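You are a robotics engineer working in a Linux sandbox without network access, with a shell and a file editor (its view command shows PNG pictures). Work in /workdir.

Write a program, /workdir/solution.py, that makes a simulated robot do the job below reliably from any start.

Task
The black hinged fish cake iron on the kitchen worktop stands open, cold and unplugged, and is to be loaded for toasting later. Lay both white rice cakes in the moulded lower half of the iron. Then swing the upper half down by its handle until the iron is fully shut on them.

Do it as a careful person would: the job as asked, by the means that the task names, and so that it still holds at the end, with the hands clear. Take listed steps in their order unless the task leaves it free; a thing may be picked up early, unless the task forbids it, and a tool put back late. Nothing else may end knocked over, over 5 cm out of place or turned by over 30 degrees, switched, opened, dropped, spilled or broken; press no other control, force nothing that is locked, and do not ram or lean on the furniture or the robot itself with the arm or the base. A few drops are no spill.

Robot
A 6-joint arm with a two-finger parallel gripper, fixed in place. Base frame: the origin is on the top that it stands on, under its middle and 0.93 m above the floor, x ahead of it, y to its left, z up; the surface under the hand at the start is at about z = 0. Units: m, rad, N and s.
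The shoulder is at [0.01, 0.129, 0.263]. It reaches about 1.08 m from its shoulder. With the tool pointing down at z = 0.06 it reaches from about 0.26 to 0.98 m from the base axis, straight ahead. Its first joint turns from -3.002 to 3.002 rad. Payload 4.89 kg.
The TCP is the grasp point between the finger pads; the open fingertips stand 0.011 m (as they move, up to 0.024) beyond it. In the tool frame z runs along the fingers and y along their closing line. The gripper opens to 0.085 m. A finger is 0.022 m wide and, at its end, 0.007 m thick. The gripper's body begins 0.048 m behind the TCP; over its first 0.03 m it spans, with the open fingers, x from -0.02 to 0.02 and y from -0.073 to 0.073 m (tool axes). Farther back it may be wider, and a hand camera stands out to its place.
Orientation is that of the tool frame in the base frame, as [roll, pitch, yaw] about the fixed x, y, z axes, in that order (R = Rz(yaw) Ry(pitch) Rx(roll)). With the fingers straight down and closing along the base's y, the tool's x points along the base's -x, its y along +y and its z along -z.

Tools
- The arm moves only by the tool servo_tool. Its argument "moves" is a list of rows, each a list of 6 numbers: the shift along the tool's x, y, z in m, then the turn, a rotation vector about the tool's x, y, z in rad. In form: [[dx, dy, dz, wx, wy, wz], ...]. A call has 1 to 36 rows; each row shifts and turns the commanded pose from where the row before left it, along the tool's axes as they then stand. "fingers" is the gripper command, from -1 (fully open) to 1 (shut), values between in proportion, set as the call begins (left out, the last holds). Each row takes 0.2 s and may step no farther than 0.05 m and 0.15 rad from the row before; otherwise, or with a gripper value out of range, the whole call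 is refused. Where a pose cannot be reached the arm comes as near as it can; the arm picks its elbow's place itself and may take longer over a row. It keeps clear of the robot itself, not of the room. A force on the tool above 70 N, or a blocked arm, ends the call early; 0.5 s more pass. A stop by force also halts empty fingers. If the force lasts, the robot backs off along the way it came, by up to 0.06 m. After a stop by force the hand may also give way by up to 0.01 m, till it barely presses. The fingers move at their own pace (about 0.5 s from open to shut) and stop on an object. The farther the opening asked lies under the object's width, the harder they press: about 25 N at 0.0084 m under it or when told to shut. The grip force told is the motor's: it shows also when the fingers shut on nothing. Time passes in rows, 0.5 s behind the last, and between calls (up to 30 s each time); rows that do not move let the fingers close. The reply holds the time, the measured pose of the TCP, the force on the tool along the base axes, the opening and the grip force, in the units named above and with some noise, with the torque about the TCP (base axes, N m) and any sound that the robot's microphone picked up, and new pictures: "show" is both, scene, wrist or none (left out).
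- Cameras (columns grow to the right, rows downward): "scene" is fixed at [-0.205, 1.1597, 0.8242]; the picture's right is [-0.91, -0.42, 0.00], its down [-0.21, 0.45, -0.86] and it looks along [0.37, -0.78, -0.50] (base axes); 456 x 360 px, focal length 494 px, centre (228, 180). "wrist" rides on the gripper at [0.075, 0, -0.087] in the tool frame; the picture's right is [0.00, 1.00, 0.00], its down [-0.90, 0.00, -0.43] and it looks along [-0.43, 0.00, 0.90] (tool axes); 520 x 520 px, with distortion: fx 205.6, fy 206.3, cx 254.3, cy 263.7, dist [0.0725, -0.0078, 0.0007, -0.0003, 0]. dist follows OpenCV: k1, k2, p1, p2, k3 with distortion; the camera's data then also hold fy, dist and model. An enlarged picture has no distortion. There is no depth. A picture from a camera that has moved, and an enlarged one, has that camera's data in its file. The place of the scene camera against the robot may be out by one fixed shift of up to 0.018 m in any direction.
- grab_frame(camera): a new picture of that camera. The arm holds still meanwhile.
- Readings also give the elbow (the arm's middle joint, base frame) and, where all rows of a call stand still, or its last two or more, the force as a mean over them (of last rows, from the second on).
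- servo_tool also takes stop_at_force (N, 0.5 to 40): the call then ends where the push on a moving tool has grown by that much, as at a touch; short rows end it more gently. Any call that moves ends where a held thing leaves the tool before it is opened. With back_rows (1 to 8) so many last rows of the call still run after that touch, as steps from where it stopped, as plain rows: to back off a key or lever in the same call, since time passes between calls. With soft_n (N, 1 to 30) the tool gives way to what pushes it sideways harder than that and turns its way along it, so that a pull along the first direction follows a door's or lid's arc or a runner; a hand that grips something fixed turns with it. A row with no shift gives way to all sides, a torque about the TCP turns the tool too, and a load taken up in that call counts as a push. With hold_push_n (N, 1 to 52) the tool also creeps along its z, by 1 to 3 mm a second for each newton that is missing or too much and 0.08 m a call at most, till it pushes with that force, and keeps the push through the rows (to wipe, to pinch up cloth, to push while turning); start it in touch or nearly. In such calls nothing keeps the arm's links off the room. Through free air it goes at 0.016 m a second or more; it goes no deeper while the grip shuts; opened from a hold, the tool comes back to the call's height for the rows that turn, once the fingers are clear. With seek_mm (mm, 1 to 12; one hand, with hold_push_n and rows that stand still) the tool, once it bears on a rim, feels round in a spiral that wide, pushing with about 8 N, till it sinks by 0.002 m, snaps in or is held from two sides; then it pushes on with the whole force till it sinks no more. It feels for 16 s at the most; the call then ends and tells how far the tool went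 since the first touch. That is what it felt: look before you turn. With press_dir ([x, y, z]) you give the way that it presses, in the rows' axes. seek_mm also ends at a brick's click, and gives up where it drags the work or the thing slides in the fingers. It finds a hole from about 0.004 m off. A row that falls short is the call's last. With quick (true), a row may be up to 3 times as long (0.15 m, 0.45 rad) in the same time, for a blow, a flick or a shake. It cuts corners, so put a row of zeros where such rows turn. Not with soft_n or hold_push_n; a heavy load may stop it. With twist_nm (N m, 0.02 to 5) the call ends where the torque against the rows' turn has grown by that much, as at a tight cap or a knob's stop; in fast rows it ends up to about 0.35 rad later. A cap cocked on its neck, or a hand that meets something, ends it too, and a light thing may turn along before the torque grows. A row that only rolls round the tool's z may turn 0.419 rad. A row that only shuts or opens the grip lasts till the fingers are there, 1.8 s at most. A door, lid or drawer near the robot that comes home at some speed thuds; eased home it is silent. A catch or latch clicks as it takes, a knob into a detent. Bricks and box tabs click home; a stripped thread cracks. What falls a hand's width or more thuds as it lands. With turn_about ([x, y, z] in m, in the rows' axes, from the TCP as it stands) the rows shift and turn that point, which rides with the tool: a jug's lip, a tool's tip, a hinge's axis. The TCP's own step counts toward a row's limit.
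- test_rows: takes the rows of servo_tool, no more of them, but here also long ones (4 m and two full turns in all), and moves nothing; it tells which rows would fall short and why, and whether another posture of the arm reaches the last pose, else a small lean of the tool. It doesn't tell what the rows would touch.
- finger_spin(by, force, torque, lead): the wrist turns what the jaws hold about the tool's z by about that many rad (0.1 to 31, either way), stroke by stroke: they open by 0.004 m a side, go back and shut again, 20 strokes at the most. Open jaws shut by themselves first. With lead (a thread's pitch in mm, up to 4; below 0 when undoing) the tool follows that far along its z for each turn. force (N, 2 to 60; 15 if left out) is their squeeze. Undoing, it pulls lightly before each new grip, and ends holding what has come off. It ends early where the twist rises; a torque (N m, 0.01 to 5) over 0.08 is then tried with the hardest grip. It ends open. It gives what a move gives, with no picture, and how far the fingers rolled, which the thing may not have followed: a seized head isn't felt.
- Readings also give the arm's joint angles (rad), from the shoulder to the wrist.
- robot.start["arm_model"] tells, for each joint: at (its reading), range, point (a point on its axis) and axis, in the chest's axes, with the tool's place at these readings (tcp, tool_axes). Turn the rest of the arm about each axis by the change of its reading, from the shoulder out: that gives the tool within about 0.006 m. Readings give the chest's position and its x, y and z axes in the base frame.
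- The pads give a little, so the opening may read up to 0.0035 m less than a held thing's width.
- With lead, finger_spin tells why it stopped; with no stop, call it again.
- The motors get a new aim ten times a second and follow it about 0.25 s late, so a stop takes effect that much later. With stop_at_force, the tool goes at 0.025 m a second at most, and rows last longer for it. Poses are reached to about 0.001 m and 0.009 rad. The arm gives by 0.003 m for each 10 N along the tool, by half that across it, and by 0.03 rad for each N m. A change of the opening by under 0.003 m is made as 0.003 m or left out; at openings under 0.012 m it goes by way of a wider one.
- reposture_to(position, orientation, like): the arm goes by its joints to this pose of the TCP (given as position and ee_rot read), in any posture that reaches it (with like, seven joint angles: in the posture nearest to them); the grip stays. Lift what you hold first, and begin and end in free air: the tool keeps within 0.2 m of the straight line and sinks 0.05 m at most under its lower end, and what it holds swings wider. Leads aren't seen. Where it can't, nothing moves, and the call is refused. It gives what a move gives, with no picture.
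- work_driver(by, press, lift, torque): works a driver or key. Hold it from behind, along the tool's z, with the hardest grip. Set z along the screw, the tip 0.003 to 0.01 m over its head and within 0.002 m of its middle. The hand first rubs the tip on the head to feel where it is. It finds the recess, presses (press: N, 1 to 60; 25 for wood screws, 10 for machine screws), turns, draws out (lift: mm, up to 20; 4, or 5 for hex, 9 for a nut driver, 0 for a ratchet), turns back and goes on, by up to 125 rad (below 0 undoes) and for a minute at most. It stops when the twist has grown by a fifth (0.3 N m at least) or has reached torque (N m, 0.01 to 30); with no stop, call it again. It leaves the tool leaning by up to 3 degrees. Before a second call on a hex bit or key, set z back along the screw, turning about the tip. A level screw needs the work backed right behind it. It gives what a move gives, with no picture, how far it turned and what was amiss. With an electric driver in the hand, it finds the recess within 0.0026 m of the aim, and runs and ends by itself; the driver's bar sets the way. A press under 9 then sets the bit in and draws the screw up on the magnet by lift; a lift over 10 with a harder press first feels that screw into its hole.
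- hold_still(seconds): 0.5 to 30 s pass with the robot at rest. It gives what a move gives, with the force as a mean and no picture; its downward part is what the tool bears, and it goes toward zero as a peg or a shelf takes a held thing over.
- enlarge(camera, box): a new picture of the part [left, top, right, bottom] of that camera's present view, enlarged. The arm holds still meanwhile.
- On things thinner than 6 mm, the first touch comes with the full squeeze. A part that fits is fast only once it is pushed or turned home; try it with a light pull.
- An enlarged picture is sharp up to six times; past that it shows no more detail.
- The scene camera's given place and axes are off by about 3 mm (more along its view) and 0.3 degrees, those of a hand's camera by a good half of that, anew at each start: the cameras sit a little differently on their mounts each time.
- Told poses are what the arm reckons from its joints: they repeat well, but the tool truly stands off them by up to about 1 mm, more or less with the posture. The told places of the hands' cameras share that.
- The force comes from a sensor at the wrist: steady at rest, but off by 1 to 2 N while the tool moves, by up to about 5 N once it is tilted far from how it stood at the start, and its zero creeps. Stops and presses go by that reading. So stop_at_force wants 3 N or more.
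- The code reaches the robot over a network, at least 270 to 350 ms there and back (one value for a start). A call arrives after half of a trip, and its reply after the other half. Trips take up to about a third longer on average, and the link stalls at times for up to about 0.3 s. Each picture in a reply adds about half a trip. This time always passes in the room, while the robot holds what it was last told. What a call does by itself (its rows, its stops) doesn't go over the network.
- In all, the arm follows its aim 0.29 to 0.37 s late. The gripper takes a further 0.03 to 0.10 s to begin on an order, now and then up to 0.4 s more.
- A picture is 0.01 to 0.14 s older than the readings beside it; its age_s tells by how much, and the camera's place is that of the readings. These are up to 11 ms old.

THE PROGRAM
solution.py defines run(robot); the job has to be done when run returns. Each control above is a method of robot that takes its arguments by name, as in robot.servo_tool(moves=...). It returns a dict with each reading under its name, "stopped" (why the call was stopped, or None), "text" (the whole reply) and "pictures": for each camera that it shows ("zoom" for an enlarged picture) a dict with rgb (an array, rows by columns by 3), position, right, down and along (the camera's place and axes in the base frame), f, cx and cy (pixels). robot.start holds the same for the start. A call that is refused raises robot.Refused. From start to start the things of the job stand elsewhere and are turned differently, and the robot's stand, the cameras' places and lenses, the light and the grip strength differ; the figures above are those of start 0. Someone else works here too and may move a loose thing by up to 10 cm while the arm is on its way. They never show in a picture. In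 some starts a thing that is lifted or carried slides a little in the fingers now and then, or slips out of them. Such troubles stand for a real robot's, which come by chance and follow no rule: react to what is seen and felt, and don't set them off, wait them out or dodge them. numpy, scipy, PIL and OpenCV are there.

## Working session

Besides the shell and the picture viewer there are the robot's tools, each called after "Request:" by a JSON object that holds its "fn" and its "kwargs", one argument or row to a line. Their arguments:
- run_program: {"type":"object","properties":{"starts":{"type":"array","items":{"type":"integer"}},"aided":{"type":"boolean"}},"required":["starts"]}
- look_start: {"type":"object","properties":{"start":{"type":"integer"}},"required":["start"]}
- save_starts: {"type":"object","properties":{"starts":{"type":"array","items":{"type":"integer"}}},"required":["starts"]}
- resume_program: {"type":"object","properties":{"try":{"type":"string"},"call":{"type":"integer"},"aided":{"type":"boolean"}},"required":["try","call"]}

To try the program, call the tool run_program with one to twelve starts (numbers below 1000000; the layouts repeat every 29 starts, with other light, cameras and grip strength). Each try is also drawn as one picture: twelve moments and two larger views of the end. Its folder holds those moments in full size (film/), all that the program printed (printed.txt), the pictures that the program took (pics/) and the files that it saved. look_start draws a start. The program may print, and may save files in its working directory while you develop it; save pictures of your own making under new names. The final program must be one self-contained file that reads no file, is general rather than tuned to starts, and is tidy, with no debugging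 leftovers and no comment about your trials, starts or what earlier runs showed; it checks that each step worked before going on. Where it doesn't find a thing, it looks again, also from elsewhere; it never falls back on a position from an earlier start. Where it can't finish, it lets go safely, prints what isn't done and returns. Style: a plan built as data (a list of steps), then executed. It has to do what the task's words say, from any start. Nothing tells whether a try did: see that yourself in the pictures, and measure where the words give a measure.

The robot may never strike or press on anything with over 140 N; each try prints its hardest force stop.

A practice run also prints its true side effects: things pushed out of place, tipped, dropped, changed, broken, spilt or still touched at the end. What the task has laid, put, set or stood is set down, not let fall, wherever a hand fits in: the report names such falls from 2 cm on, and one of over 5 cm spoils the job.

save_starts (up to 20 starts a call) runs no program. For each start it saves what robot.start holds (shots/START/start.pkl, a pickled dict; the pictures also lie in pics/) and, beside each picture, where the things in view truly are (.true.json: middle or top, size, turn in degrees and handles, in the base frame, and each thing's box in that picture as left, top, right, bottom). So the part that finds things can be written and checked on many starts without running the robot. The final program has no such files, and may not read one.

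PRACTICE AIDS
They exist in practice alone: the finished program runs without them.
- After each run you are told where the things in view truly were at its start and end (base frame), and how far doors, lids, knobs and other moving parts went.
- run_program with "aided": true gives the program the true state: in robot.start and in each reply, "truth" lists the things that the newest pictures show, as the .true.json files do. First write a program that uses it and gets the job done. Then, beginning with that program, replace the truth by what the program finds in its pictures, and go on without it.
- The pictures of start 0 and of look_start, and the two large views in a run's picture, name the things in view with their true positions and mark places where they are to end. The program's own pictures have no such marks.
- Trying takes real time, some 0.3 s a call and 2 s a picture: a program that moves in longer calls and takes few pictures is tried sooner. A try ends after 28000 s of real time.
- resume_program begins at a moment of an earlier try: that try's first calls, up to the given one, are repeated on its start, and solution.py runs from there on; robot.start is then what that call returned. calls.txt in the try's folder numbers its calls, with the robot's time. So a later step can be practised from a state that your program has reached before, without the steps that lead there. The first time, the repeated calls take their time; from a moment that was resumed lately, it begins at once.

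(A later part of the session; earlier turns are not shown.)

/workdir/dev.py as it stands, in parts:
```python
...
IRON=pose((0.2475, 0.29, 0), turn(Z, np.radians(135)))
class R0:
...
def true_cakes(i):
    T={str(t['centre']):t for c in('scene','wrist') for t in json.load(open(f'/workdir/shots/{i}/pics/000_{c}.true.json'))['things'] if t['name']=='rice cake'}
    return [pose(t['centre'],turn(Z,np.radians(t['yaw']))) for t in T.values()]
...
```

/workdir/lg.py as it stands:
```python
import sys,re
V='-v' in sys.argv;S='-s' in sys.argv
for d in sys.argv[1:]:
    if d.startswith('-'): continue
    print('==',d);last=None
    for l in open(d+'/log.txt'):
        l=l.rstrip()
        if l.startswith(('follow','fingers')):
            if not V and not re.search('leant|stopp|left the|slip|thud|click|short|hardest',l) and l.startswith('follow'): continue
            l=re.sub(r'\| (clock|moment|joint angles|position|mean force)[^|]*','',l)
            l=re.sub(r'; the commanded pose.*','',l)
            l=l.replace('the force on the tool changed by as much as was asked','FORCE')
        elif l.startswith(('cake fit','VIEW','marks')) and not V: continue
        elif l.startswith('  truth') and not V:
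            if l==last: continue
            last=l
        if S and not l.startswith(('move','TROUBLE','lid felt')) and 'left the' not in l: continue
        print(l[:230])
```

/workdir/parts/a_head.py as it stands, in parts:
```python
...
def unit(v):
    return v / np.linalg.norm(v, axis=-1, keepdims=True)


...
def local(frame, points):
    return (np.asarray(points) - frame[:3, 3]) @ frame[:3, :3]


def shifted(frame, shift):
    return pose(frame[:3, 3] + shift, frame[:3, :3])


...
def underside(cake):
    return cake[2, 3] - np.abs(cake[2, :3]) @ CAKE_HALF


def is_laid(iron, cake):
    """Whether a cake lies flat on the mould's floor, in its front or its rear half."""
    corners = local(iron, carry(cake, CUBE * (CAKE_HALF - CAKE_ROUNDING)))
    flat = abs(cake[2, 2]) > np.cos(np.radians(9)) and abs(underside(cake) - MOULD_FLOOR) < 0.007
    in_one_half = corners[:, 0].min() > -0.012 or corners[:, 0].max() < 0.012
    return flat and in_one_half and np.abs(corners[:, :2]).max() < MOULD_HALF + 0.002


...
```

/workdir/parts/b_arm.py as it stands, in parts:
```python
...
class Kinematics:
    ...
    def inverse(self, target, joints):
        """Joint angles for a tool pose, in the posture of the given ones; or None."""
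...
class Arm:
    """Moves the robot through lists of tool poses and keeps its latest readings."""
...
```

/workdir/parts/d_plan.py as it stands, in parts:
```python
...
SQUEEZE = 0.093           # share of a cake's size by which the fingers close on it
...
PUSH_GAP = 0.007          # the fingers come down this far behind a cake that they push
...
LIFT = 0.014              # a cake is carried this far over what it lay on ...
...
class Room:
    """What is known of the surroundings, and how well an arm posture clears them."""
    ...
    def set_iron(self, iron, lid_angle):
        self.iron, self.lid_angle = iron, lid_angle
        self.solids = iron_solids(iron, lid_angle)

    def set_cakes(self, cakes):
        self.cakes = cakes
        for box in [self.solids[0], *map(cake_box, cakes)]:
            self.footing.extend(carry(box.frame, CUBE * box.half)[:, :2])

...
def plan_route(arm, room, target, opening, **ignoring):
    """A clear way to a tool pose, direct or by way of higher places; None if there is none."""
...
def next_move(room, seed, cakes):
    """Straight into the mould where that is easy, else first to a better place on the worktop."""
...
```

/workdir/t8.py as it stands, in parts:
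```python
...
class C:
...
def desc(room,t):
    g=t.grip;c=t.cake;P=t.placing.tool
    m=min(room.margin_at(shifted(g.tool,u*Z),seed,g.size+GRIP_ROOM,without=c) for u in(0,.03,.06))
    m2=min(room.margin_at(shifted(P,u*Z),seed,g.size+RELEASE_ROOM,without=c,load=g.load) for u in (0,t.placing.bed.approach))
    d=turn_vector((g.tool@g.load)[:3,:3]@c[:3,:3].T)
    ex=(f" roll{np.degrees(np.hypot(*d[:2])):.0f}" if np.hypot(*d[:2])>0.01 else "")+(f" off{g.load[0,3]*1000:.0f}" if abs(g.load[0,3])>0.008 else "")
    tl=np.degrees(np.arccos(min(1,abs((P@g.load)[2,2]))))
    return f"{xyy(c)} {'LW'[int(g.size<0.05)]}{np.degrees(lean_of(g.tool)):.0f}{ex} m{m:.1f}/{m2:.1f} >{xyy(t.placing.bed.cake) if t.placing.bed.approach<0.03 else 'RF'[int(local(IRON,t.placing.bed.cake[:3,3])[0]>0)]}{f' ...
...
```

Request:
{"fn": "run_program", "kwargs": {
  "starts": [6,23,41,40,4,5,8,9],
  "aided": true
}}

```text
start 6: the program ran to its end; ended at 181 s after 82 calls; force stops 0; side effects: none; picture: runs/019_start6/film.png
truly, at the start (base frame, m): rice cake middle [0.409, 0.38, 0.008], turned 150.0 degrees; fish cake iron top [0.247, 0.29, 0.038], turned -135.0 degrees; rice cake middle [0.327, 0.523, 0.008], turned 42.0 degrees; fish cake iron lid middle [0.333, 0.205, 0.168], turned to 100.0 degrees (shut 0.0, open 100.0); kettle lid middle [0.504, 0.306, 0.174], turned -135.0 degrees; fish cake iron bake button middle [0.129, 0.323, 0.042], slid to -0.0 (shut 0.0, open 0.003)
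truly, at the end (base frame, m): rice cake middle [0.225, 0.311, 0.046], turned 45.0 degrees; fish cake iron top [0.248, 0.289, 0.038], turned -135.0 degrees; rice cake middle [0.275, 0.263, 0.046], turned 45.0 degrees; fish cake iron lid middle [0.244, 0.293, 0.078], turned to -0.0 degrees (shut 0.0, open 100.0); fish cake iron bake button middle [0.13, 0.323, 0.042], slid to -0.0 (shut 0.0, open 0.003); fish cake iron middle [0.241, 0.296, 0.035], turned -135.0 degrees; fish cake iron cord middle [0.4, 0.214, 0.03]; kettle lid middle [0.504, 0.306, 0.174], turned -135.0 degrees; toaster oven door middle [0.364, 0.05, 0.123], turned to -0.0 degrees (shut 0.0, open 88.0); electric kettle middle [0.5, 0.302, 0.092], turned -135.0 degrees; fish cake iron plug middle [0.445, 0.177, 0.015], turned -135.0 degrees; kettle base middle [0.504, 0.306, 0.006], turned -135.0 degrees; kettle base cord middle [0.516, 0.418, 0.008]; electric kettle switch middle [0.556, 0.358, 0.029], turned to 0.1 degrees (shut 0.0, open 18.0); toaster oven heat dial middle [0.228, -0.074, 0.16], turned to 0.0 degrees (shut 0.0, open 210.0); toaster oven timer dial middle [0.228, -0.074, 0.08], turned to 0.0 degrees (shut 0.0, open 270.0)
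truly, parts that move: fish cake iron lid turns from 0 (shut) to 100 (open) degrees: 100 at the start, -0 to 100 on the way, -0 at the end; fish cake iron bake button slides from 0 (shut) to 3 (open) mm: -0 at the start, -0 to -0 on the way, -0 at the end; toaster oven door turns from 0 (shut) to 88 (open) degrees: -0 at the start, -0 to -0 on the way, -0 at the end; electric kettle switch turns from 0 (shut) to 18 (open) degrees: 0.1 at the start, 0.1 to 0.1 on the way, 0.1 at the end; toaster oven heat dial turns from 0 (shut) to 210 (open) degrees: 0 at the start, 0 to 0 on the way, 0 at the end; toaster oven timer dial turns from 0 (shut) to 270 (open) degrees: 0 at the start, 0 to 0 on the way, 0 at the end; toaster oven crumb tray slides from 0 (shut) to 150 (open) mm: 0 at the start, 0 to 0 on the way, 0 at the end
done: find the iron and the rice cakes
done: lay the first rice cake in the mould
done: lay the second rice cake in the mould
done: swing the lid shut by its handle and take the hand clear

start 23: the program ran to its end; ended at 185 s after 112 calls; force stops 0; side effects: none; picture: runs/019_start23/film.png
truly, at the start (base frame, m): rice cake middle [0.304, 0.445, 0.008], turned -135.0 degrees; fish cake iron top [0.247, 0.29, 0.038], turned -135.0 degrees; rice cake middle [0.36, 0.545, 0.008], turned 107.0 degrees; fish cake iron lid middle [0.333, 0.205, 0.168], turned to 100.0 degrees (shut 0.0, open 100.0); kettle lid middle [0.504, 0.306, 0.174], turned -135.0 degrees; toaster oven door middle [0.364, 0.05, 0.123], turned to -0.0 degrees (shut 0.0, open 88.0); fish cake iron cord middle [0.4, 0.215, 0.03]; fish cake iron middle [0.24, 0.297, 0.035], turned -135.0 degrees; electric kettle middle [0.5, 0.302, 0.092],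 turned -135.0 degrees; fish cake iron bake button middle [0.129, 0.323, 0.042], slid to -0.0 (shut 0.0, open 0.003); kettle base middle [0.504, 0.306, 0.006], turned -135.0 degrees; toaster oven heat dial middle [0.228, -0.074, 0.16], turned to 0.0 degrees (shut 0.0, open 210.0); electric kettle switch middle [0.556, 0.358, 0.029], turned to 0.1 degrees (shut 0.0, open 18.0); left wall cupboard door middle [0.467, 0.171, 0.76], turned to 0.0 degrees (shut 0.0, open 92.0); kettle base cord middle [0.516, 0.418, 0.008]
truly, at the end (base frame, m): rice cake middle [0.227, 0.311, 0.046], turned 45.0 degrees; fish cake iron top [0.247, 0.29, 0.038], turned -135.0 degrees; rice cake middle [0.272, 0.267, 0.046], turned -135.0 degrees; fish cake iron lid middle [0.244, 0.294, 0.078], turned to -0.0 degrees (shut 0.0, open 100.0); fish cake iron bake button middle [0.129, 0.323, 0.042], slid to -0.0 (shut 0.0, open 0.003); fish cake iron middle [0.24, 0.297, 0.035], turned -135.0 degrees; fish cake iron cord middle [0.4, 0.215, 0.03]; kettle lid middle [0.504, 0.306, 0.174], turned -135.0 degrees; toaster oven door middle [0.364, 0.05, 0.123], turned to -0.0 degrees (shut 0.0, open 88.0); electric kettle middle [0.5, 0.302, 0.092], turned -135.0 degrees; fish cake iron plug middle [0.445, 0.177, 0.015], turned -135.0 degrees; kettle base middle [0.504, 0.306, 0.006], turned -135.0 degrees; kettle base cord middle [0.516, 0.418, 0.008]; electric kettle switch middle [0.556, 0.358, 0.029], turned to 0.1 degrees (shut 0.0, open 18.0); toaster oven timer dial middle [0.228, -0.074, 0.08], turned to 0.0 degrees (shut 0.0, open 270.0); toaster oven crumb tray middle [0.427, -0.022, 0.023], slid to 0.0 (shut 0.0, open 0.15)
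truly, parts that move: fish cake iron lid turns from 0 (shut) to 100 (open) degrees: 100 at the start, -0 to 100 on the way, -0 at the end; toaster oven door turns from 0 (shut) to 88 (open) degrees: -0 at the start, -0 to -0 on the way, -0 at the end; fish cake iron bake button slides from 0 (shut) to 3 (open) mm: -0 at the start, -0 to -0 on the way, -0 at the end; toaster oven heat dial turns from 0 (shut) to 210 (open) degrees: 0 at the start, 0 to 0 on the way, 0 at the end; electric kettle switch turns from 0 (shut) to 18 (open) degrees: 0.1 at the start, 0.1 to 0.1 on the way, 0.1 at the end; left wall cupboard door turns from 0 (shut) to 92 (open) degrees: 0 at the start, 0 to 0 on the way, 0 at the end; toaster oven timer dial turns from 0 (shut) to 270 (open) degrees: 0 at the start, 0 to 0 on the way, 0 at the end; toaster oven crumb tray slides from 0 (shut) to 150 (open) mm: 0 at the start, 0 to 0 on the way, 0 at the end
done: find the iron and the rice cakes
done: lay the first rice cake in the mould
done: lay the second rice cake in the mould
done: swing the lid shut by its handle and take the hand clear

start 41: the program ran to its end; ended at 252 s after 119 calls; force stops 0; side effects: none; picture: runs/019_start41/film.png
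truly, at the start (base frame, m): rice cake middle [0.405, 0.398, 0.008], turned -83.0 degrees; fish cake iron top [0.247, 0.29, 0.038], turned -135.0 degrees; rice cake middle [0.308, 0.443, 0.008], turned -2.0 degrees; fish cake iron lid middle [0.333, 0.205, 0.168], turned to 100.0 degrees (shut 0.0, open 100.0); kettle lid middle [0.504, 0.306, 0.174], turned -135.0 degrees; fish cake iron middle [0.24, 0.297, 0.035], turned -135.0 degrees; electric kettle middle [0.5, 0.302, 0.092], turned -135.0 degrees; fish cake iron bake button middle [0.129, 0.323, 0.042], slid to -0.0 (shut 0.0, open 0.003); kettle base cord middle [0.516, 0.418, 0.008]; electric kettle switch middle [0.556, 0.358, 0.029], turned to 0.1 degrees (shut 0.0, open 18.0); fish cake iron cord middle [0.4, 0.215, 0.03]; kettle base middle [0.504, 0.306, 0.006], turned -135.0 degrees
truly, at the end (base frame, m): rice cake middle [0.219, 0.319, 0.046], turned 44.0 degrees; fish cake iron top [0.247, 0.29, 0.038], turned -135.0 degrees; rice cake middle [0.272, 0.266, 0.046], turned 45.0 degrees; fish cake iron lid middle [0.244, 0.294, 0.078], turned to -0.0 degrees (shut 0.0, open 100.0); fish cake iron bake button middle [0.129, 0.323, 0.042], slid to -0.0 (shut 0.0, open 0.003); fish cake iron middle [0.24, 0.297, 0.035], turned -135.0 degrees; fish cake iron cord middle [0.4, 0.215, 0.03]; kettle lid middle [0.504, 0.306, 0.174], turned -135.0 degrees; toaster oven door middle [0.364, 0.05, 0.123], turned to -0.0 degrees (shut 0.0, open 88.0); electric kettle middle [0.5, 0.302, 0.092], turned -135.0 degrees; fish cake iron plug middle [0.445, 0.177, 0.015], turned -135.0 degrees; kettle base middle [0.504, 0.306, 0.006], turned -135.0 degrees; kettle base cord middle [0.516, 0.418, 0.008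]; electric kettle switch middle [0.556, 0.358, 0.029], turned to 0.1 degrees (shut 0.0, open 18.0); toaster oven heat dial middle [0.228, -0.074, 0.16], turned to 0.0 degrees (shut 0.0, open 210.0); toaster oven timer dial middle [0.228, -0.074, 0.08], turned to 0.0 degrees (shut 0.0, open 270.0)
truly, parts that move: fish cake iron lid turns from 0 (shut) to 100 (open) degrees: 100 at the start, -0 to 100 on the way, -0 at the end; fish cake iron bake button slides from 0 (shut) to 3 (open) mm: -0 at the start, -0 to -0 on the way, -0 at the end; electric kettle switch turns from 0 (shut) to 18 (open) degrees: 0.1 at the start, 0.1 to 0.1 on the way, 0.1 at the end; toaster oven door turns from 0 (shut) to 88 (open) degrees: -0 at the start, -0 to -0 on the way, -0 at the end; toaster oven heat dial turns from 0 (shut) to 210 (open) degrees: 0 at the start, 0 to 0 on the way, 0 at the end; toaster oven timer dial turns from 0 (shut) to 270 (open) degrees: 0 at the start, 0 to 0 on the way, 0 at the end; toaster oven crumb tray slides from 0 (shut) to 150 (open) mm: 0 at the start, 0 to 0 on the way, 0 at the end
done: find the iron and the rice cakes
  trouble: the rice cake is no longer where it was seen
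done: lay the first rice cake in the mould
done: lay the second rice cake in the mould
done: swing the lid shut by its handle and take the hand clear

start 40: the program ran to its end; ended at 194 s after 97 calls; force stops 0; side effects: none; picture: runs/019_start40/film.png
truly, at the start (base frame, m): rice cake middle [0.387, 0.364, 0.008], turned -142.0 degrees; fish cake iron top [0.247, 0.29, 0.038], turned -135.0 degrees; rice cake middle [0.293, 0.456, 0.008], turned 161.0 degrees; fish cake iron lid middle [0.333, 0.205, 0.168], turned to 100.0 degrees (shut 0.0, open 100.0); left wall cupboard door middle [0.467, 0.171, 0.76], turned to 0.0 degrees (shut 0.0, open 92.0); kettle lid middle [0.504, 0.306, 0.174], turned -135.0 degrees
truly, at the end (base frame, m): rice cake middle [0.217, 0.318, 0.046], turned -135.0 degrees; fish cake iron top [0.247, 0.29, 0.038], turned -135.0 degrees; rice cake middle [0.273, 0.264, 0.046], turned -135.0 degrees; fish cake iron lid middle [0.244, 0.294, 0.078], turned to -0.0 degrees (shut 0.0, open 100.0); fish cake iron bake button middle [0.129, 0.323, 0.042], slid to -0.0 (shut 0.0, open 0.003); fish cake iron middle [0.24, 0.297, 0.035], turned -135.0 degrees; fish cake iron cord middle [0.4, 0.215, 0.03]; kettle lid middle [0.504, 0.306, 0.174], turned -135.0 degrees; toaster oven door middle [0.364, 0.05, 0.123], turned to -0.0 degrees (shut 0.0, open 88.0); electric kettle middle [0.5, 0.302, 0.092], turned -135.0 degrees; fish cake iron plug middle [0.445, 0.177, 0.015], turned -135.0 degrees; kettle base middle [0.504, 0.306, 0.006], turned -135.0 degrees; kettle base cord middle [0.516, 0.418, 0.008]; electric kettle switch middle [0.556, 0.358, 0.029], turned to 0.1 degrees (shut 0.0, open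 18.0); toaster oven heat dial middle [0.228, -0.074, 0.16], turned to 0.0 degrees (shut 0.0, open 210.0); toaster oven timer dial middle [0.228, -0.074, 0.08], turned to 0.0 degrees (shut 0.0, open 270.0)
truly, parts that move: fish cake iron lid turns from 0 (shut) to 100 (open) degrees: 100 at the start, -0 to 100 on the way, -0 at the end; left wall cupboard door turns from 0 (shut) to 92 (open) degrees: 0 at the start, 0 to 0 on the way, 0 at the end; fish cake iron bake button slides from 0 (shut) to 3 (open) mm: -0 at the start, -0 to -0 on the way, -0 at the end; toaster oven door turns from 0 (shut) to 88 (open) degrees: -0 at the start, -0 to -0 on the way, -0 at the end; electric kettle switch turns from 0 (shut) to 18 (open) degrees: 0.1 at the start, 0.1 to 0.1 on the way, 0.1 at the end; toaster oven heat dial turns from 0 (shut) to 210 (open) degrees: 0 at the start, 0 to 0 on the way, 0 at the end; toaster oven timer dial turns from 0 (shut) to 270 (open) degrees: 0 at the start, 0 to 0 on the way, 0 at the end; toaster oven crumb tray slides from 0 (shut) to 150 (open) mm: 0 at the start, 0 to 0 on the way, 0 at the end
done: find the iron and the rice cakes
done: lay the first rice cake in the mould
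done: lay the second rice cake in the mould
done: swing the lid shut by its handle and take the hand clear

start 4: the program ran to its end; ended at 127 s after 61 calls; force stops 0; side effects: none; picture: runs/019_start4/film.png
truly, at the start (base frame, m): rice cake middle [0.37, 0.419, 0.008], turned -155.0 degrees; fish cake iron top [0.247, 0.29, 0.038], turned -135.0 degrees; rice cake middle [0.382, 0.547, 0.008], turned 67.0 degrees; fish cake iron lid middle [0.333, 0.205, 0.168], turned to 100.0 degrees (shut 0.0, open 100.0); kettle lid middle [0.504, 0.306, 0.174], turned -135.0 degrees; toaster oven door middle [0.364, 0.05, 0.123], turned to -0.0 degrees (shut 0.0, open 88.0); fish cake iron cord middle [0.4, 0.215, 0.03]; fish cake iron middle [0.24, 0.297, 0.035], turned -135.0 degrees; electric kettle middle [0.5, 0.302, 0.092], turned -135.0 degrees; fish cake iron bake button middle [0.129, 0.323, 0.042], slid to -0.0 (shut 0.0, open 0.003); toaster oven heat dial middle [0.228, -0.074, 0.16], turned to 0.0 degrees (shut 0.0, open 210.0); kettle base middle [0.504, 0.306, 0.006], turned -135.0 degrees; left wall cupboard door middle [0.467, 0.171, 0.76], turned to 0.0 degrees (shut 0.0, open 92.0); electric kettle switch middle [0.556, 0.358, 0.029], turned to 0.1 degrees (shut 0.0, open 18.0); kettle base cord middle [0.516, 0.418, 0.008]
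truly, at the end (base frame, m): rice cake middle [0.273, 0.265, 0.046], turned -135.0 degrees; fish cake iron top [0.247, 0.29, 0.038], turned -135.0 degrees; rice cake middle [0.226, 0.314, 0.046], turned 45.0 degrees; fish cake iron lid middle [0.244, 0.294, 0.078], turned to -0.0 degrees (shut 0.0, open 100.0); fish cake iron bake button middle [0.129, 0.323, 0.042], slid to -0.0 (shut 0.0, open 0.003); fish cake iron middle [0.24, 0.297, 0.035], turned -135.0 degrees; fish cake iron cord middle [0.4, 0.215, 0.03]; kettle lid middle [0.504, 0.306, 0.174], turned -135.0 degrees; electric kettle middle [0.5, 0.302, 0.092], turned -135.0 degrees; toaster oven door middle [0.364, 0.05, 0.123], turned to -0.0 degrees (shut 0.0, open 88.0); fish cake iron plug middle [0.445, 0.177, 0.015], turned -135.0 degrees; kettle base middle [0.504, 0.306, 0.006], turned -135.0 degrees; kettle base cord middle [0.516, 0.418, 0.008]; electric kettle switch middle [0.556, 0.358, 0.029], turned to 0.1 degrees (shut 0.0, open 18.0); toaster oven timer dial middle [0.228, -0.074, 0.08], turned to 0.0 degrees (shut 0.0, open 270.0); toaster oven crumb tray middle [0.427, -0.022, 0.023], slid to 0.0 (shut 0.0, open 0.15)
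truly, parts that move: fish cake iron lid turns from 0 (shut) to 100 (open) degrees: 100 at the start, -0 to 100 on the way, -0 at the end; toaster oven door turns from 0 (shut) to 88 (open) degrees: -0 at the start, -0 to -0 on the way, -0 at the end; fish cake iron bake button slides from 0 (shut) to 3 (open) mm: -0 at the start, -0 to -0 on the way, -0 at the end; toaster oven heat dial turns from 0 (shut) to 210 (open) degrees: 0 at the start, 0 to 0 on the way, 0 at the end; left wall cupboard door turns from 0 (shut) to 92 (open) degrees: 0 at the start, 0 to 0 on the way, 0 at the end; electric kettle switch turns from 0 (shut) to 18 (open) degrees: 0.1 at the start, 0.1 to 0.1 on the way, 0.1 at the end; toaster oven timer dial turns from 0 (shut) to 270 (open) degrees: 0 at the start, 0 to 0 on the way, 0 at the end; toaster oven crumb tray slides from 0 (shut) to 150 (open) mm: 0 at the start, 0 to 0 on the way, 0 at the end
done: find the iron and the rice cakes
done: lay the first rice cake in the mould
done: lay the second rice cake in the mould
done: swing the lid shut by its handle and take the hand clear

start 5: the program ran to its end; ended at 126 s after 63 calls; force stops 0; side effects: none; picture: runs/019_start5/film.png
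truly, at the start (base frame, m): rice cake middle [0.355, 0.539, 0.008], turned 21.0 degrees; fish cake iron top [0.247, 0.29, 0.038], turned -135.0 degrees; rice cake middle [0.38, 0.429, 0.008], turned 131.0 degrees; fish cake iron lid middle [0.333, 0.205, 0.168], turned to 100.0 degrees (shut 0.0, open 100.0); kettle lid middle [0.504, 0.306, 0.174], turned -135.0 degrees; toaster oven door middle [0.364, 0.05, 0.123], turned to -0.0 degrees (shut 0.0, open 88.0); fish cake iron cord middle [0.4, 0.215, 0.03]; fish cake iron middle [0.24, 0.297, 0.035], turned -135.0 degrees; electric kettle middle [0.5, 0.302, 0.092], turned -135.0 degrees; fish cake iron plug middle [0.445, 0.177, 0.015], turned -135.0 degrees; fish cake iron bake button middle [0.129, 0.323, 0.042], slid to -0.0 (shut 0.0, open 0.003); toaster oven heat dial middle [0.228, -0.074, 0.16], turned to 0.0 degrees (shut 0.0, open 210.0); kettle base middle [0.504, 0.306, 0.006], turned -135.0 degrees; left wall cupboard door middle [0.467, 0.171, 0.76], turned to 0.0 degrees (shut 0.0, open 92.0); electric kettle switch middle [0.556, 0.358, 0.029], turned to 0.1 degrees (shut 0.0, open 18.0); kettle base cord middle [0.516, 0.418, 0.008]
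truly, at the end (base frame, m): fish cake iron top [0.247, 0.29, 0.038], turned -135.0 degrees; rice cake middle [0.225, 0.312, 0.046], turned -135.0 degrees; fish cake iron lid middle [0.244, 0.294, 0.078], turned to -0.0 degrees (shut 0.0, open 100.0); fish cake iron bake button middle [0.129, 0.323, 0.042], slid to -0.0 (shut 0.0, open 0.003); fish cake iron middle [0.24, 0.297, 0.035], turned -135.0 degrees; fish cake iron cord middle [0.4, 0.215, 0.03]; kettle lid middle [0.504, 0.306, 0.174], turned -135.0 degrees; toaster oven door middle [0.364, 0.05, 0.123], turned to -0.0 degrees (shut 0.0, open 88.0); electric kettle middle [0.5, 0.302, 0.092], turned -135.0 degrees; fish cake iron plug middle [0.445, 0.177, 0.015], turned -135.0 degrees; kettle base middle [0.504, 0.306, 0.006], turned -135.0 degrees; kettle base cord middle [0.516, 0.418, 0.008]; electric kettle switch middle [0.556, 0.358, 0.029], turned to 0.1 degrees (shut 0.0, open 18.0); toaster oven heat dial middle [0.228, -0.074, 0.16], turned to 0.0 degrees (shut 0.0, open 210.0); toaster oven timer dial middle [0.228, -0.074, 0.08], turned to 0.0 degrees (shut 0.0, open 270.0); toaster oven crumb tray middle [0.427, -0.022, 0.023], slid to 0.0 (shut 0.0, open 0.15)
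truly, parts that move: fish cake iron lid turns from 0 (shut) to 100 (open) degrees: 100 at the start, -0 to 100 on the way, -0 at the end; toaster oven door turns from 0 (shut) to 88 (open) degrees: -0 at the start, -0 to -0 on the way, -0 at the end; fish cake iron bake button slides from 0 (shut) to 3 (open) mm: -0 at the start, -0 to -0 on the way, -0 at the end; toaster oven heat dial turns from 0 (shut) to 210 (open) degrees: 0 at the start, 0 to 0 on the way, 0 at the end; left wall cupboard door turns from 0 (shut) to 92 (open) degrees: 0 at the start, 0 to 0 on the way, 0 at the end; electric kettle switch turns from 0 (shut) to 18 (open) degrees: 0.1 at the start, 0.1 to 0.1 on the way, 0.1 at the end; toaster oven timer dial turns from 0 (shut) to 270 (open) degrees: 0 at the start, 0 to 0 on the way, 0 at the end; toaster oven crumb tray slides from 0 (shut) to 150 (open) mm: 0 at the start, 0 to 0 on the way, 0 at the end
done: find the iron and the rice cakes
done: lay the first rice cake in the mould
done: lay the second rice cake in the mould
done: swing the lid shut by its handle and take the hand clear

start 8: the program ran to its end; ended at 133 s after 63 calls; force stops 0; side effects: none; picture: runs/019_start8/film.png
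truly, at the start (base frame, m): rice cake middle [0.364, 0.393, 0.008], turned -33.0 degrees; fish cake iron top [0.247, 0.29, 0.038], turned -135.0 degrees; rice cake middle [0.375, 0.547, 0.008], turned 165.0 degrees; fish cake iron lid middle [0.333, 0.205, 0.168], turned to 100.0 degrees (shut 0.0, open 100.0)
truly, at the end (base frame, m): rice cake middle [0.228, 0.31, 0.046], turned 45.0 degrees; fish cake iron top [0.247, 0.29, 0.038], turned -135.0 degrees; rice cake middle [0.271, 0.264, 0.046], turned -135.0 degrees; fish cake iron lid middle [0.244, 0.294, 0.078], turned to -0.0 degrees (shut 0.0, open 100.0); fish cake iron bake button middle [0.129, 0.323, 0.042], slid to -0.0 (shut 0.0, open 0.003); fish cake iron middle [0.24, 0.297, 0.035], turned -135.0 degrees; fish cake iron cord middle [0.4, 0.215, 0.03]; kettle lid middle [0.504, 0.306, 0.174], turned -135.0 degrees; toaster oven door middle [0.364, 0.05, 0.123], turned to -0.0 degrees (shut 0.0, open 88.0); electric kettle middle [0.5, 0.302, 0.092], turned -135.0 degrees; fish cake iron plug middle [0.445, 0.177, 0.015], turned -135.0 degrees; kettle base middle [0.504, 0.306, 0.006], turned -135.0 degrees; kettle base cord middle [0.516, 0.418, 0.008]; electric kettle switch middle [0.556, 0.358, 0.029], turned to 0.1 degrees (shut 0.0, open 18.0); toaster oven heat dial middle [0.228, -0.074, 0.16], turned to 0.0 degrees (shut 0.0, open 210.0); toaster oven crumb tray middle [0.427, -0.022, 0.023], slid to 0.0 (shut 0.0, open 0.15)
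truly, parts that move: fish cake iron lid turns from 0 (shut) to 100 (open) degrees: 100 at the start, -0 to 100 on the way, -0 at the end; fish cake iron bake button slides from 0 (shut) to 3 (open) mm: -0 at the start, -0 to -0 on the way, -0 at the end; toaster oven door turns from 0 (shut) to 88 (open) degrees: -0 at the start, -0 to -0 on the way, -0 at the end; electric kettle switch turns from 0 (shut) to 18 (open) degrees: 0.1 at the start, 0.1 to 0.1 on the way, 0.1 at the end; toaster oven heat dial turns from 0 (shut) to 210 (open) degrees: 0 at the start, 0 to 0 on the way, 0 at the end; toaster oven timer dial turns from 0 (shut) to 270 (open) degrees: 0 at the start, 0 to 0 on the way, 0 at the end; toaster oven crumb tray slides from 0 (shut) to 150 (open) mm: 0 at the start, 0 to 0 on the way, 0 at the end
done: find the iron and the rice cakes
done: lay the first rice cake in the mould
done: lay the second rice cake in the mould
done: swing the lid shut by its handle and take the hand clear

start 9: the program ran to its end; ended at 128 s after 61 calls; force stops 0; side effects: none; picture: runs/019_start9/film.png
truly, at the start (base frame, m): rice cake middle [0.334, 0.409, 0.008], turned 131.0 degrees; fish cake iron top [0.247, 0.29, 0.038], turned -135.0 degrees; rice cake middle [0.359, 0.529, 0.008], turned 150.0 degrees; fish cake iron lid middle [0.333, 0.205, 0.168], turned to 100.0 degrees (shut 0.0, open 100.0); kettle lid middle [0.504, 0.306, 0.174], turned -135.0 degrees; fish cake iron bake button middle [0.129, 0.323, 0.042], slid to -0.0 (shut 0.0, open 0.003); fish cake iron middle [0.24, 0.297, 0.035], turned -135.0 degrees
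truly, at the end (base frame, m): rice cake middle [0.275, 0.263, 0.046], turned -135.0 degrees; fish cake iron top [0.248, 0.289, 0.038], turned -135.0 degrees; rice cake middle [0.227, 0.311, 0.046], turned -135.0 degrees; fish cake iron lid middle [0.244, 0.293, 0.078], turned to -0.0 degrees (shut 0.0, open 100.0); fish cake iron middle [0.241, 0.296, 0.035], turned -135.0 degrees; fish cake iron bake button middle [0.13, 0.323, 0.042], slid to -0.0 (shut 0.0, open 0.003); fish cake iron cord middle [0.4, 0.214, 0.03]; kettle lid middle [0.504, 0.306, 0.174], turned -135.0 degrees; toaster oven door middle [0.364, 0.05, 0.123], turned to -0.0 degrees (shut 0.0, open 88.0); electric kettle middle [0.5, 0.302, 0.092], turned -135.0 degrees; fish cake iron plug middle [0.445, 0.177, 0.015], turned -135.0 degrees; kettle base middle [0.504, 0.306, 0.006], turned -135.0 degrees; kettle base cord middle [0.516, 0.418, 0.008]; electric kettle switch middle [0.556, 0.358, 0.029], turned to 0.1 degrees (shut 0.0, open 18.0); toaster oven heat dial middle [0.228, -0.074, 0.16], turned to 0.0 degrees (shut 0.0, open 210.0); toaster oven timer dial middle [0.228, -0.074, 0.08], turned to 0.0 degrees (shut 0.0, open 270.0)
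truly, parts that move: fish cake iron lid turns from 0 (shut) to 100 (open) degrees: 100 at the start, -0 to 100 on the way, -0 at the end; fish cake iron bake button slides from 0 (shut) to 3 (open) mm: -0 at the start, -0 to -0 on the way, -0 at the end; toaster oven door turns from 0 (shut) to 88 (open) degrees: -0 at the start, -0 to -0 on the way, -0 at the end; electric kettle switch turns from 0 (shut) to 18 (open) degrees: 0.1 at the start, 0.1 to 0.1 on the way, 0.1 at the end; toaster oven heat dial turns from 0 (shut) to 210 (open) degrees: 0 at the start, 0 to 0 on the way, 0 at the end; toaster oven timer dial turns from 0 (shut) to 270 (open) degrees: 0 at the start, 0 to 0 on the way, 0 at the end; toaster oven crumb tray slides from 0 (shut) to 150 (open) mm: 0 at the start, 0 to 0 on the way, 0 at the end
done: find the iron and the rice cakes
done: lay the first rice cake in the mould
done: lay the second rice cake in the mould
done: swing the lid shut by its handle and take the hand clear
```

```bash
cd /workdir && python lg.py -s runs/019_* | cut -c1-170; grep -h "stand-off" runs/019*/log.txt; python lg.py runs/019_start23 | grep -v "^iron\|^cakes" | cut -c1-170 | head -90
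```

```text
== runs/019_start23
move (0.101,-0.260,0.008,-27) L32 m1.9/1.1 >(-0.035,-0.000,0.046,90) c0.5
move (0.070,-0.151,0.008,90) W16 m1.1/1.8 >(0.070,-0.185,0.008,22) c0.2
move (0.067,-0.189,0.008,22) L8 m1.2/1.1 >(0.034,-0.000,0.046,90) c0.0
lid felt -0.16915689720097743
== runs/019_start4
move (0.006,-0.179,0.008,70) L32 m1.9/1.1 >(-0.035,-0.001,0.046,90) c0.5
move (0.088,-0.278,0.008,-68) L8 m2.5/1.1 >(0.033,-0.001,0.046,-90) c0.0
follow 16 {'stop_at_force': 3} [0.0018 0.0056] clock: 82.2 | wrist_force: [0.6, 0.4, -0.1] | width: 0.0549 | grip_force: 1.1 | stopped in row 16: the held thing left the 
lid felt -0.3090297917217291
== runs/019_start40
move (0.084,-0.149,0.008,25) L32 m2.2/1.1 >(-0.036,0.001,0.046,-90) c0.5
move (-0.048,-0.150,0.008,83) PUSH lean48 m0.3 >(0.028,-0.160,0.008,83) c4.2
move (0.008,-0.158,0.008,78) W25 roll7 m0.8/1.3 >(0.042,-0.170,0.008,67) c1.5
move (0.041,-0.169,0.008,68) L16 m1.2/1.2 >(0.032,0.002,0.046,90) c0.1
fingers 0.0544 clock: 138.4 | wrist_force: [0.7, 0.3, 0.6] | width: 0.0552 | grip_force: 1.8 | stopped in row 4: the held thing left the tool
lid felt -0.5454514439555
== runs/019_start41
move (0.068,-0.151,0.008,43) L32 m1.3/1.1 >(-0.032,-0.000,0.046,90) c0.5
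TROUBLE the rice cake is no longer where it was seen
move (0.035,-0.168,0.008,44) W17 roll7 m1.7/1.1 >(0.047,-0.157,0.008,-23) c1.9
move (0.045,-0.156,0.008,-22) L32 m0.6/1.1 >(-0.032,0.000,0.046,90) c1.2
move (-0.032,-0.188,0.008,-38) W24 m1.2/1.3 >(0.030,-0.183,0.008,22) c0.7
follow 10 {} [0.0258 0.3962] clock: 158.4 | wrist_force: [0.1, -0.4, -0.6] | width: 0.0355 | grip_force: 2.4 | stopped in row 7: the held thing left the tool
move (0.030,-0.184,0.008,22) L16 m1.4/1.2 >(0.036,0.000,0.046,90) c0.1
lid felt 0.11075536158756327
== runs/019_start5
move (0.101,-0.252,0.008,66) L32 m2.2/1.1 >(-0.033,-0.000,0.046,-90) c0.5
move (0.006,-0.192,0.008,-4) L16 m0.9/1.2 >(0.034,0.000,0.046,-90) c0.3
lid felt -0.18777544227836476
== runs/019_start6
move (0.107,-0.221,0.008,88) L32 m2.2/1.1 >(-0.037,-0.000,0.046,-90) c0.5
move (-0.053,-0.179,0.008,15) W41 roll7 m1.3/2.0 >(0.054,-0.185,0.008,-90) c1.6
follow 19 {} [0.0665 1.2638] clock: 85.3 | wrist_force: [-1.3, -0.4, 0.6] | width: 0.0367 | grip_force: 1.9 | stopped in row 7: the held thing left the tool
move (0.053,-0.183,0.008,-90) L8 m1.1/1.2 >(0.032,0.000,0.046,90) c0.0
lid felt -0.6677112506498459
== runs/019_start8
move (0.093,-0.272,0.008,30) L32 m1.3/1.1 >(-0.033,0.001,0.046,90) c0.5
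follow 17 {} [0.2091 0.6058] clock: 35.9 | wrist_force: [-0.3, 0.8, -1.3] | width: 0.0548 | grip_force: 1.2 | stopped in row 8: the held thing left the tool
move (-0.008,-0.155,0.008,12) L24 m1.0/1.3 >(0.028,0.000,0.046,-90) c0.5
lid felt 0.15205333505456664
== runs/019_start9
move (0.022,-0.147,0.008,-4) L32 m1.8/1.1 >(-0.035,-0.001,0.046,90) c0.5
move (0.089,-0.250,0.008,15) L8 m0.9/1.2 >(0.032,-0.001,0.046,90) c0.2
lid felt -0.6078888219717836
stand-off [      nan 1.0033699]
stand-off [1.0099658       nan]
stand-off [1.0384617       nan]
stand-off [1.0568814       nan]
stand-off [1.0047258       nan]
stand-off [1.0063828       nan]
stand-off [0.99415815 1.0139515 ]
stand-off [1.0047587       nan]
== runs/019_start23
  truth [([0.304, 0.445, 0.008], -135.0, 0), ([0.36, 0.545, 0.008], 107.0, 0)]
spotted [-0.2 -0.8 -0. ]
move (0.101,-0.260,0.008,-27) L32 m1.9/1.1 >(-0.035,-0.000,0.046,90) c0.5
hover base [0.3587 0.5454 0.008 ] yaw 107 tilt 0 iron [ 0.1029 -0.2589] [1. 1.] [0.0015 0.0076]
fingers 0.0544 clock: 40.5 | wrist_force: [1.9, -2.0, 3.6] | width: 0.0547 | grip_force: 2.2 
  truth [([0.304, 0.445, 0.008], -135.0, 0), ([0.272, 0.267, 0.089], -135.0, 0)]
in hand [1.   0.61] slide [ 0.0003 -0.0003 -0.002 ] base [0.2723 0.2657 0.0873] yaw -135 tilt 1 iron [-0.0347 -0.0004] [1.   0.85 0.96]
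fingers 0.07 clock: 55.1 | wrist_force: [-1.2, 0.0, -0.5] | width: 0.0707 | grip_force: 0.1 
  truth [([0.304, 0.445, 0.008], -135.0, 0), ([0.272, 0.267, 0.046], -135.0, 0)]
move (0.070,-0.151,0.008,90) W16 m1.1/1.8 >(0.070,-0.185,0.008,22) c0.2
hover base [0.3032 0.4455 0.008 ] yaw 45 tilt 0 iron [ 0.0713 -0.149 ] [1. 1.] [0.0016 0.0034]
fingers 0.0363 clock: 88.1 | wrist_force: [0.9, -1.2, 1.9] | width: 0.0367 | grip_force: 1.2 
  truth [([0.328, 0.471, 0.021], -23.0, 0), ([0.272, 0.267, 0.046], -135.0, 0)]
in hand [0.95 0.5 ] slide [-0.0045  0.0015 -0.0087] base [0.324  0.4722 0.013 ] yaw 157 tilt 8 iron [ 0.0748 -0.1829] [0.95 0.85 0.66]
follow 10 {'stop_at_force': 3} [0.0011 0.0019] clock: 100.0 | wrist_force: [-0.6, 0.9, -0.8] | width: 0.0367 | grip_force: 1.2 | stopped in row 10: FORCE
fingers 0.05 clock: 102.0 | wrist_force: [-0.8, 0.5, -0.7] | width: 0.0496 | grip_force: 0.1 
  truth [([0.333, 0.469, 0.008], -23.0, 0), ([0.272, 0.267, 0.046], -135.0, 0)]
move (0.067,-0.189,0.008,22) L8 m1.2/1.1 >(0.034,-0.000,0.046,90) c0.0
hover base [0.3343 0.47   0.008 ] yaw -23 tilt 0 iron [ 0.0665 -0.1885] [1. 1.] [0.0007 0.0068]
fingers 0.0544 clock: 129.4 | wrist_force: [0.7, -0.3, 2.4] | width: 0.0553 | grip_force: 1.9 
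  truth [([0.224, 0.313, 0.088], 45.0, 0), ([0.272, 0.267, 0.046], -135.0, 0)]
in hand [0.75 0.6 ] slide [-0.0033  0.0023  0.0015] base [0.2199 0.3158 0.091 ] yaw 45 tilt 12 iron [0.0378 0.0013] [0.69 0.75 0.73]
follow 16 {'stop_at_force': 3} [0.0018 0.0037] clock: 141.3 | wrist_force: [-0.5, 0.0, -0.3] | width: 0.0547 | grip_force: 1.3 | stopped in row 16: FORCE
fingers 0.07 clock: 143.3 | wrist_force: [-0.5, 0.0, -0.3] | width: 0.0707 | grip_force: 0.0 
  truth [([0.227, 0.311, 0.046], 45.0, 0), ([0.272, 0.267, 0.046], -135.0, 0)]
stand-off [      nan 1.0033699]
fingers 0 clock: 164.0 | wrist_force: [1.3, -1.2, -0.1] | width: 0.0136 | grip_force: 33.6 
follow 17 {'stop_at_force': 8} [0.0147 0.0113] clock: 175.5 | wrist_force: [-0.2, -0.9, -0.4] | width: 0.0136 | grip_force: 33.8 | stopped in row 14: FORCE
lid felt -0.16915689720097743
fingers 0.03 clock: 177.6 | wrist_force: [0.0, -1.4, -0.4] | width: 0.0299 | grip_force: 0.3 
```

```bash
cd /workdir && cat > t23.py <<'E'
from t8 import *
class FA:
    def __init__(s,K,tool): s.kinematics=K;s.aim=tool;s.joints=K.inverse(tool,seed)
    def can_follow(s,p): return True
def play2(K,cakes):
    room=Room(K);room.set_iron(IRON,np.radians(100));room.clutter=C();room.set_cakes(cakes);out=[]
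    for k in range(6):
        loose=[c for c in room.cakes if not is_laid(IRON,c)]
        if not loose: break
        t=next_move(room,seed,loose)
        if t is None: out.append('NONE');break
        if isinstance(t,Push):
            room.set_cakes([c for c in room.cakes if c is not t.cake]+[shifted(t.cake,unit(t.stroke)*(np.linalg.norm(t.stroke)-PUSH_GAP))]);continue
        a=FA(K,shifted(t.grip.tool,LIFT*Z))
        r=plan_route(a,room,shifted(t.placing.tool,t.placing.bed.approach*Z),t.grip.size*(1-SQUEEZE),without=t.cake,load=t.grip.load)
        if r is None: out.append('NOROUTE '+desc(room,t))
        else:
            cs=[p@t.grip.load for p in [a.aim]+r];P=local(IRON,np.array(cs)[:,:3,3]);u=np.array([underside(c) for c in cs])
            d=unit((P[-1]-P[0])[:2]);dev=np.abs((P-P[0])[:,:2]@np.array([d[1],-d[0]])).max()
            tilt=max(np.degrees(np.arccos(min(1,abs(c[2,2])))) for c in cs)
            out.append(f"x{P[0,0]:.3f}/{P[:,0].max():.3f} dev{dev*1000:.0f} z{P[:,2].max():.3f} n{len(r)} hi{(P[:,2]>0.058).sum()} t{tilt:.0f}")
        room.set_cakes([c for c in room.cakes if c is not t.cake]+[t.placing.bed.cake])
    return ' | '.join(out)
for i in map(int,sys.argv[1:]) if sys.argv[1:] else range(29):
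    print(i,play2(Arm(R0(i)).kinematics,true_cakes(i)),flush=True)
E
python t23.py
```

```text
0 x0.058/0.058 dev6 z0.090 n12 hi10 t3 | x-0.053/0.034 dev9 z0.093 n12 hi9 t10
1 x0.070/0.070 dev0 z0.022 n8 hi0 t1 | x0.070/0.070 dev2 z0.090 n10 hi9 t1 | x-0.020/-0.003 dev0 z0.022 n3 hi0 t0 | x-0.003/-0.003 dev0 z0.090 n11 hi8 t1
2 x0.106/0.106 dev14 z0.090 n13 hi9 t2 | x-0.036/0.038 dev1 z0.022 n13 hi0 t6 | x0.038/0.038 dev2 z0.090 n11 hi9 t0
3 x0.065/0.065 dev7 z0.090 n13 hi10 t4 | x-0.033/0.027 dev13 z0.090 n16 hi12 t3
4 x0.005/0.005 dev1 z0.090 n11 hi8 t1 | x0.087/0.087 dev6 z0.090 n15 hi8 t0
5 x0.100/0.100 dev14 z0.090 n15 hi9 t1 | x0.005/0.035 dev11 z0.090 n18 hi13 t4
6 x0.109/0.109 dev15 z0.090 n14 hi9 t0 | x-0.051/0.034 dev11 z0.022 n19 hi0 t12 | x0.034/0.036 dev2 z0.090 n11 hi9 t0
7 x0.085/0.085 dev12 z0.090 n14 hi9 t0 | x0.036/0.053 dev0 z0.022 n7 hi0 t1 | x0.053/0.053 dev1 z0.090 n11 hi9 t0
8 x0.092/0.092 dev11 z0.090 n17 hi9 t5 | x-0.010/0.027 dev11 z0.090 n15 hi13 t3
9 x0.023/0.023 dev2 z0.090 n19 hi16 t8 | x0.090/0.090 dev4 z0.090 n16 hi9 t2
10 x-0.007/-0.007 dev1 z0.090 n11 hi9 t1 | x0.074/0.074 dev0 z0.022 n3 hi0 t0 | x0.029/0.034 dev2 z0.090 n11 hi9 t0
11 x0.085/0.085 dev8 z0.090 n15 hi12 t5 | x0.022/0.028 dev0 z0.022 n2 hi0 t0 | x0.028/0.034 dev2 z0.090 n11 hi9 t0
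12 x0.065/0.066 dev7 z0.090 n12 hi10 t3 | x-0.035/0.027 dev4 z0.022 n10 hi0 t3 | x0.027/0.037 dev6 z0.090 n14 hi11 t2
13 x0.101/0.101 dev13 z0.090 n13 hi9 t3 | x0.014/0.027 dev5 z0.090 n11 hi9 t0
14 x0.031/0.031 dev3 z0.090 n11 hi9 t2 | x0.093/0.093 dev3 z0.090 n19 hi10 t2
15 x0.084/0.084 dev10 z0.090 n12 hi9 t0 | x0.007/0.027 dev5 z0.090 n11 hi9 t0
16 x0.104/0.104 dev7 z0.090 n19 hi12 t9 | x0.095/0.095 dev1 z0.090 n34 hi16 t9
17 x0.027/0.027 dev3 z0.090 n20 hi17 t9 | x0.083/0.083 dev2 z0.022 n30 hi0 t9 | x0.055/0.055 dev6 z0.090 n17 hi12 t4
18 x0.105/0.105 dev6 z0.090 n17 hi11 t7 | x0.016/0.027 dev4 z0.090 n11 hi9 t0
19 x-0.005/-0.005 dev2 z0.090 n12 hi9 t3 | x0.100/0.100 dev4 z0.090 n16 hi12 t1
20 x0.099/0.099 dev13 z0.090 n17 hi9 t4 | x0.025/0.059 dev5 z0.022 n12 hi0 t8 | x0.059/0.059 dev1 z0.090 n11 hi8 t1
21 x0.091/0.091 dev12 z0.090 n14 hi9 t1 | x-0.024/0.060 dev11 z0.022 n48 hi0 t59 | x0.060/0.061 dev2 z0.090 n11 hi9 t0
22 x0.104/0.104 dev15 z0.090 n16 hi9 t0 | x-0.004/0.064 dev6 z0.022 n48 hi0 t44 | x0.064/0.064 dev2 z0.090 n11 hi9 t0
23 x0.101/0.101 dev2 z0.094 n24 hi13 t13 | x0.070/0.070 dev1 z0.022 n19 hi0 t6 | x0.070/0.070 dev1 z0.090 n14 hi11 t1
24 x0.106/0.106 dev14 z0.090 n14 hi9 t2 | x0.030/0.087 dev2 z0.022 n15 hi0 t4 | x0.087/0.087 dev2 z0.090 n17 hi13 t2
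25 x0.084/0.085 dev11 z0.090 n14 hi9 t0 | x0.002/0.027 dev5 z0.090 n11 hi9 t0
26 x-0.006/-0.006 dev2 z0.090 n12 hi9 t3 | x0.097/0.097 dev5 z0.090 n12 hi9 t1
27 x0.097/0.097 dev8 z0.090 n19 hi10 t8 | x0.061/0.061 dev0 z0.022 n22 hi0 t8 | x0.061/0.061 dev1 z0.090 n11 hi9 t1
28 x0.094/0.094 dev7 z0.090 n18 hi11 t8 | x0.001/0.027 dev6 z0.090 n11 hi9 t0
```

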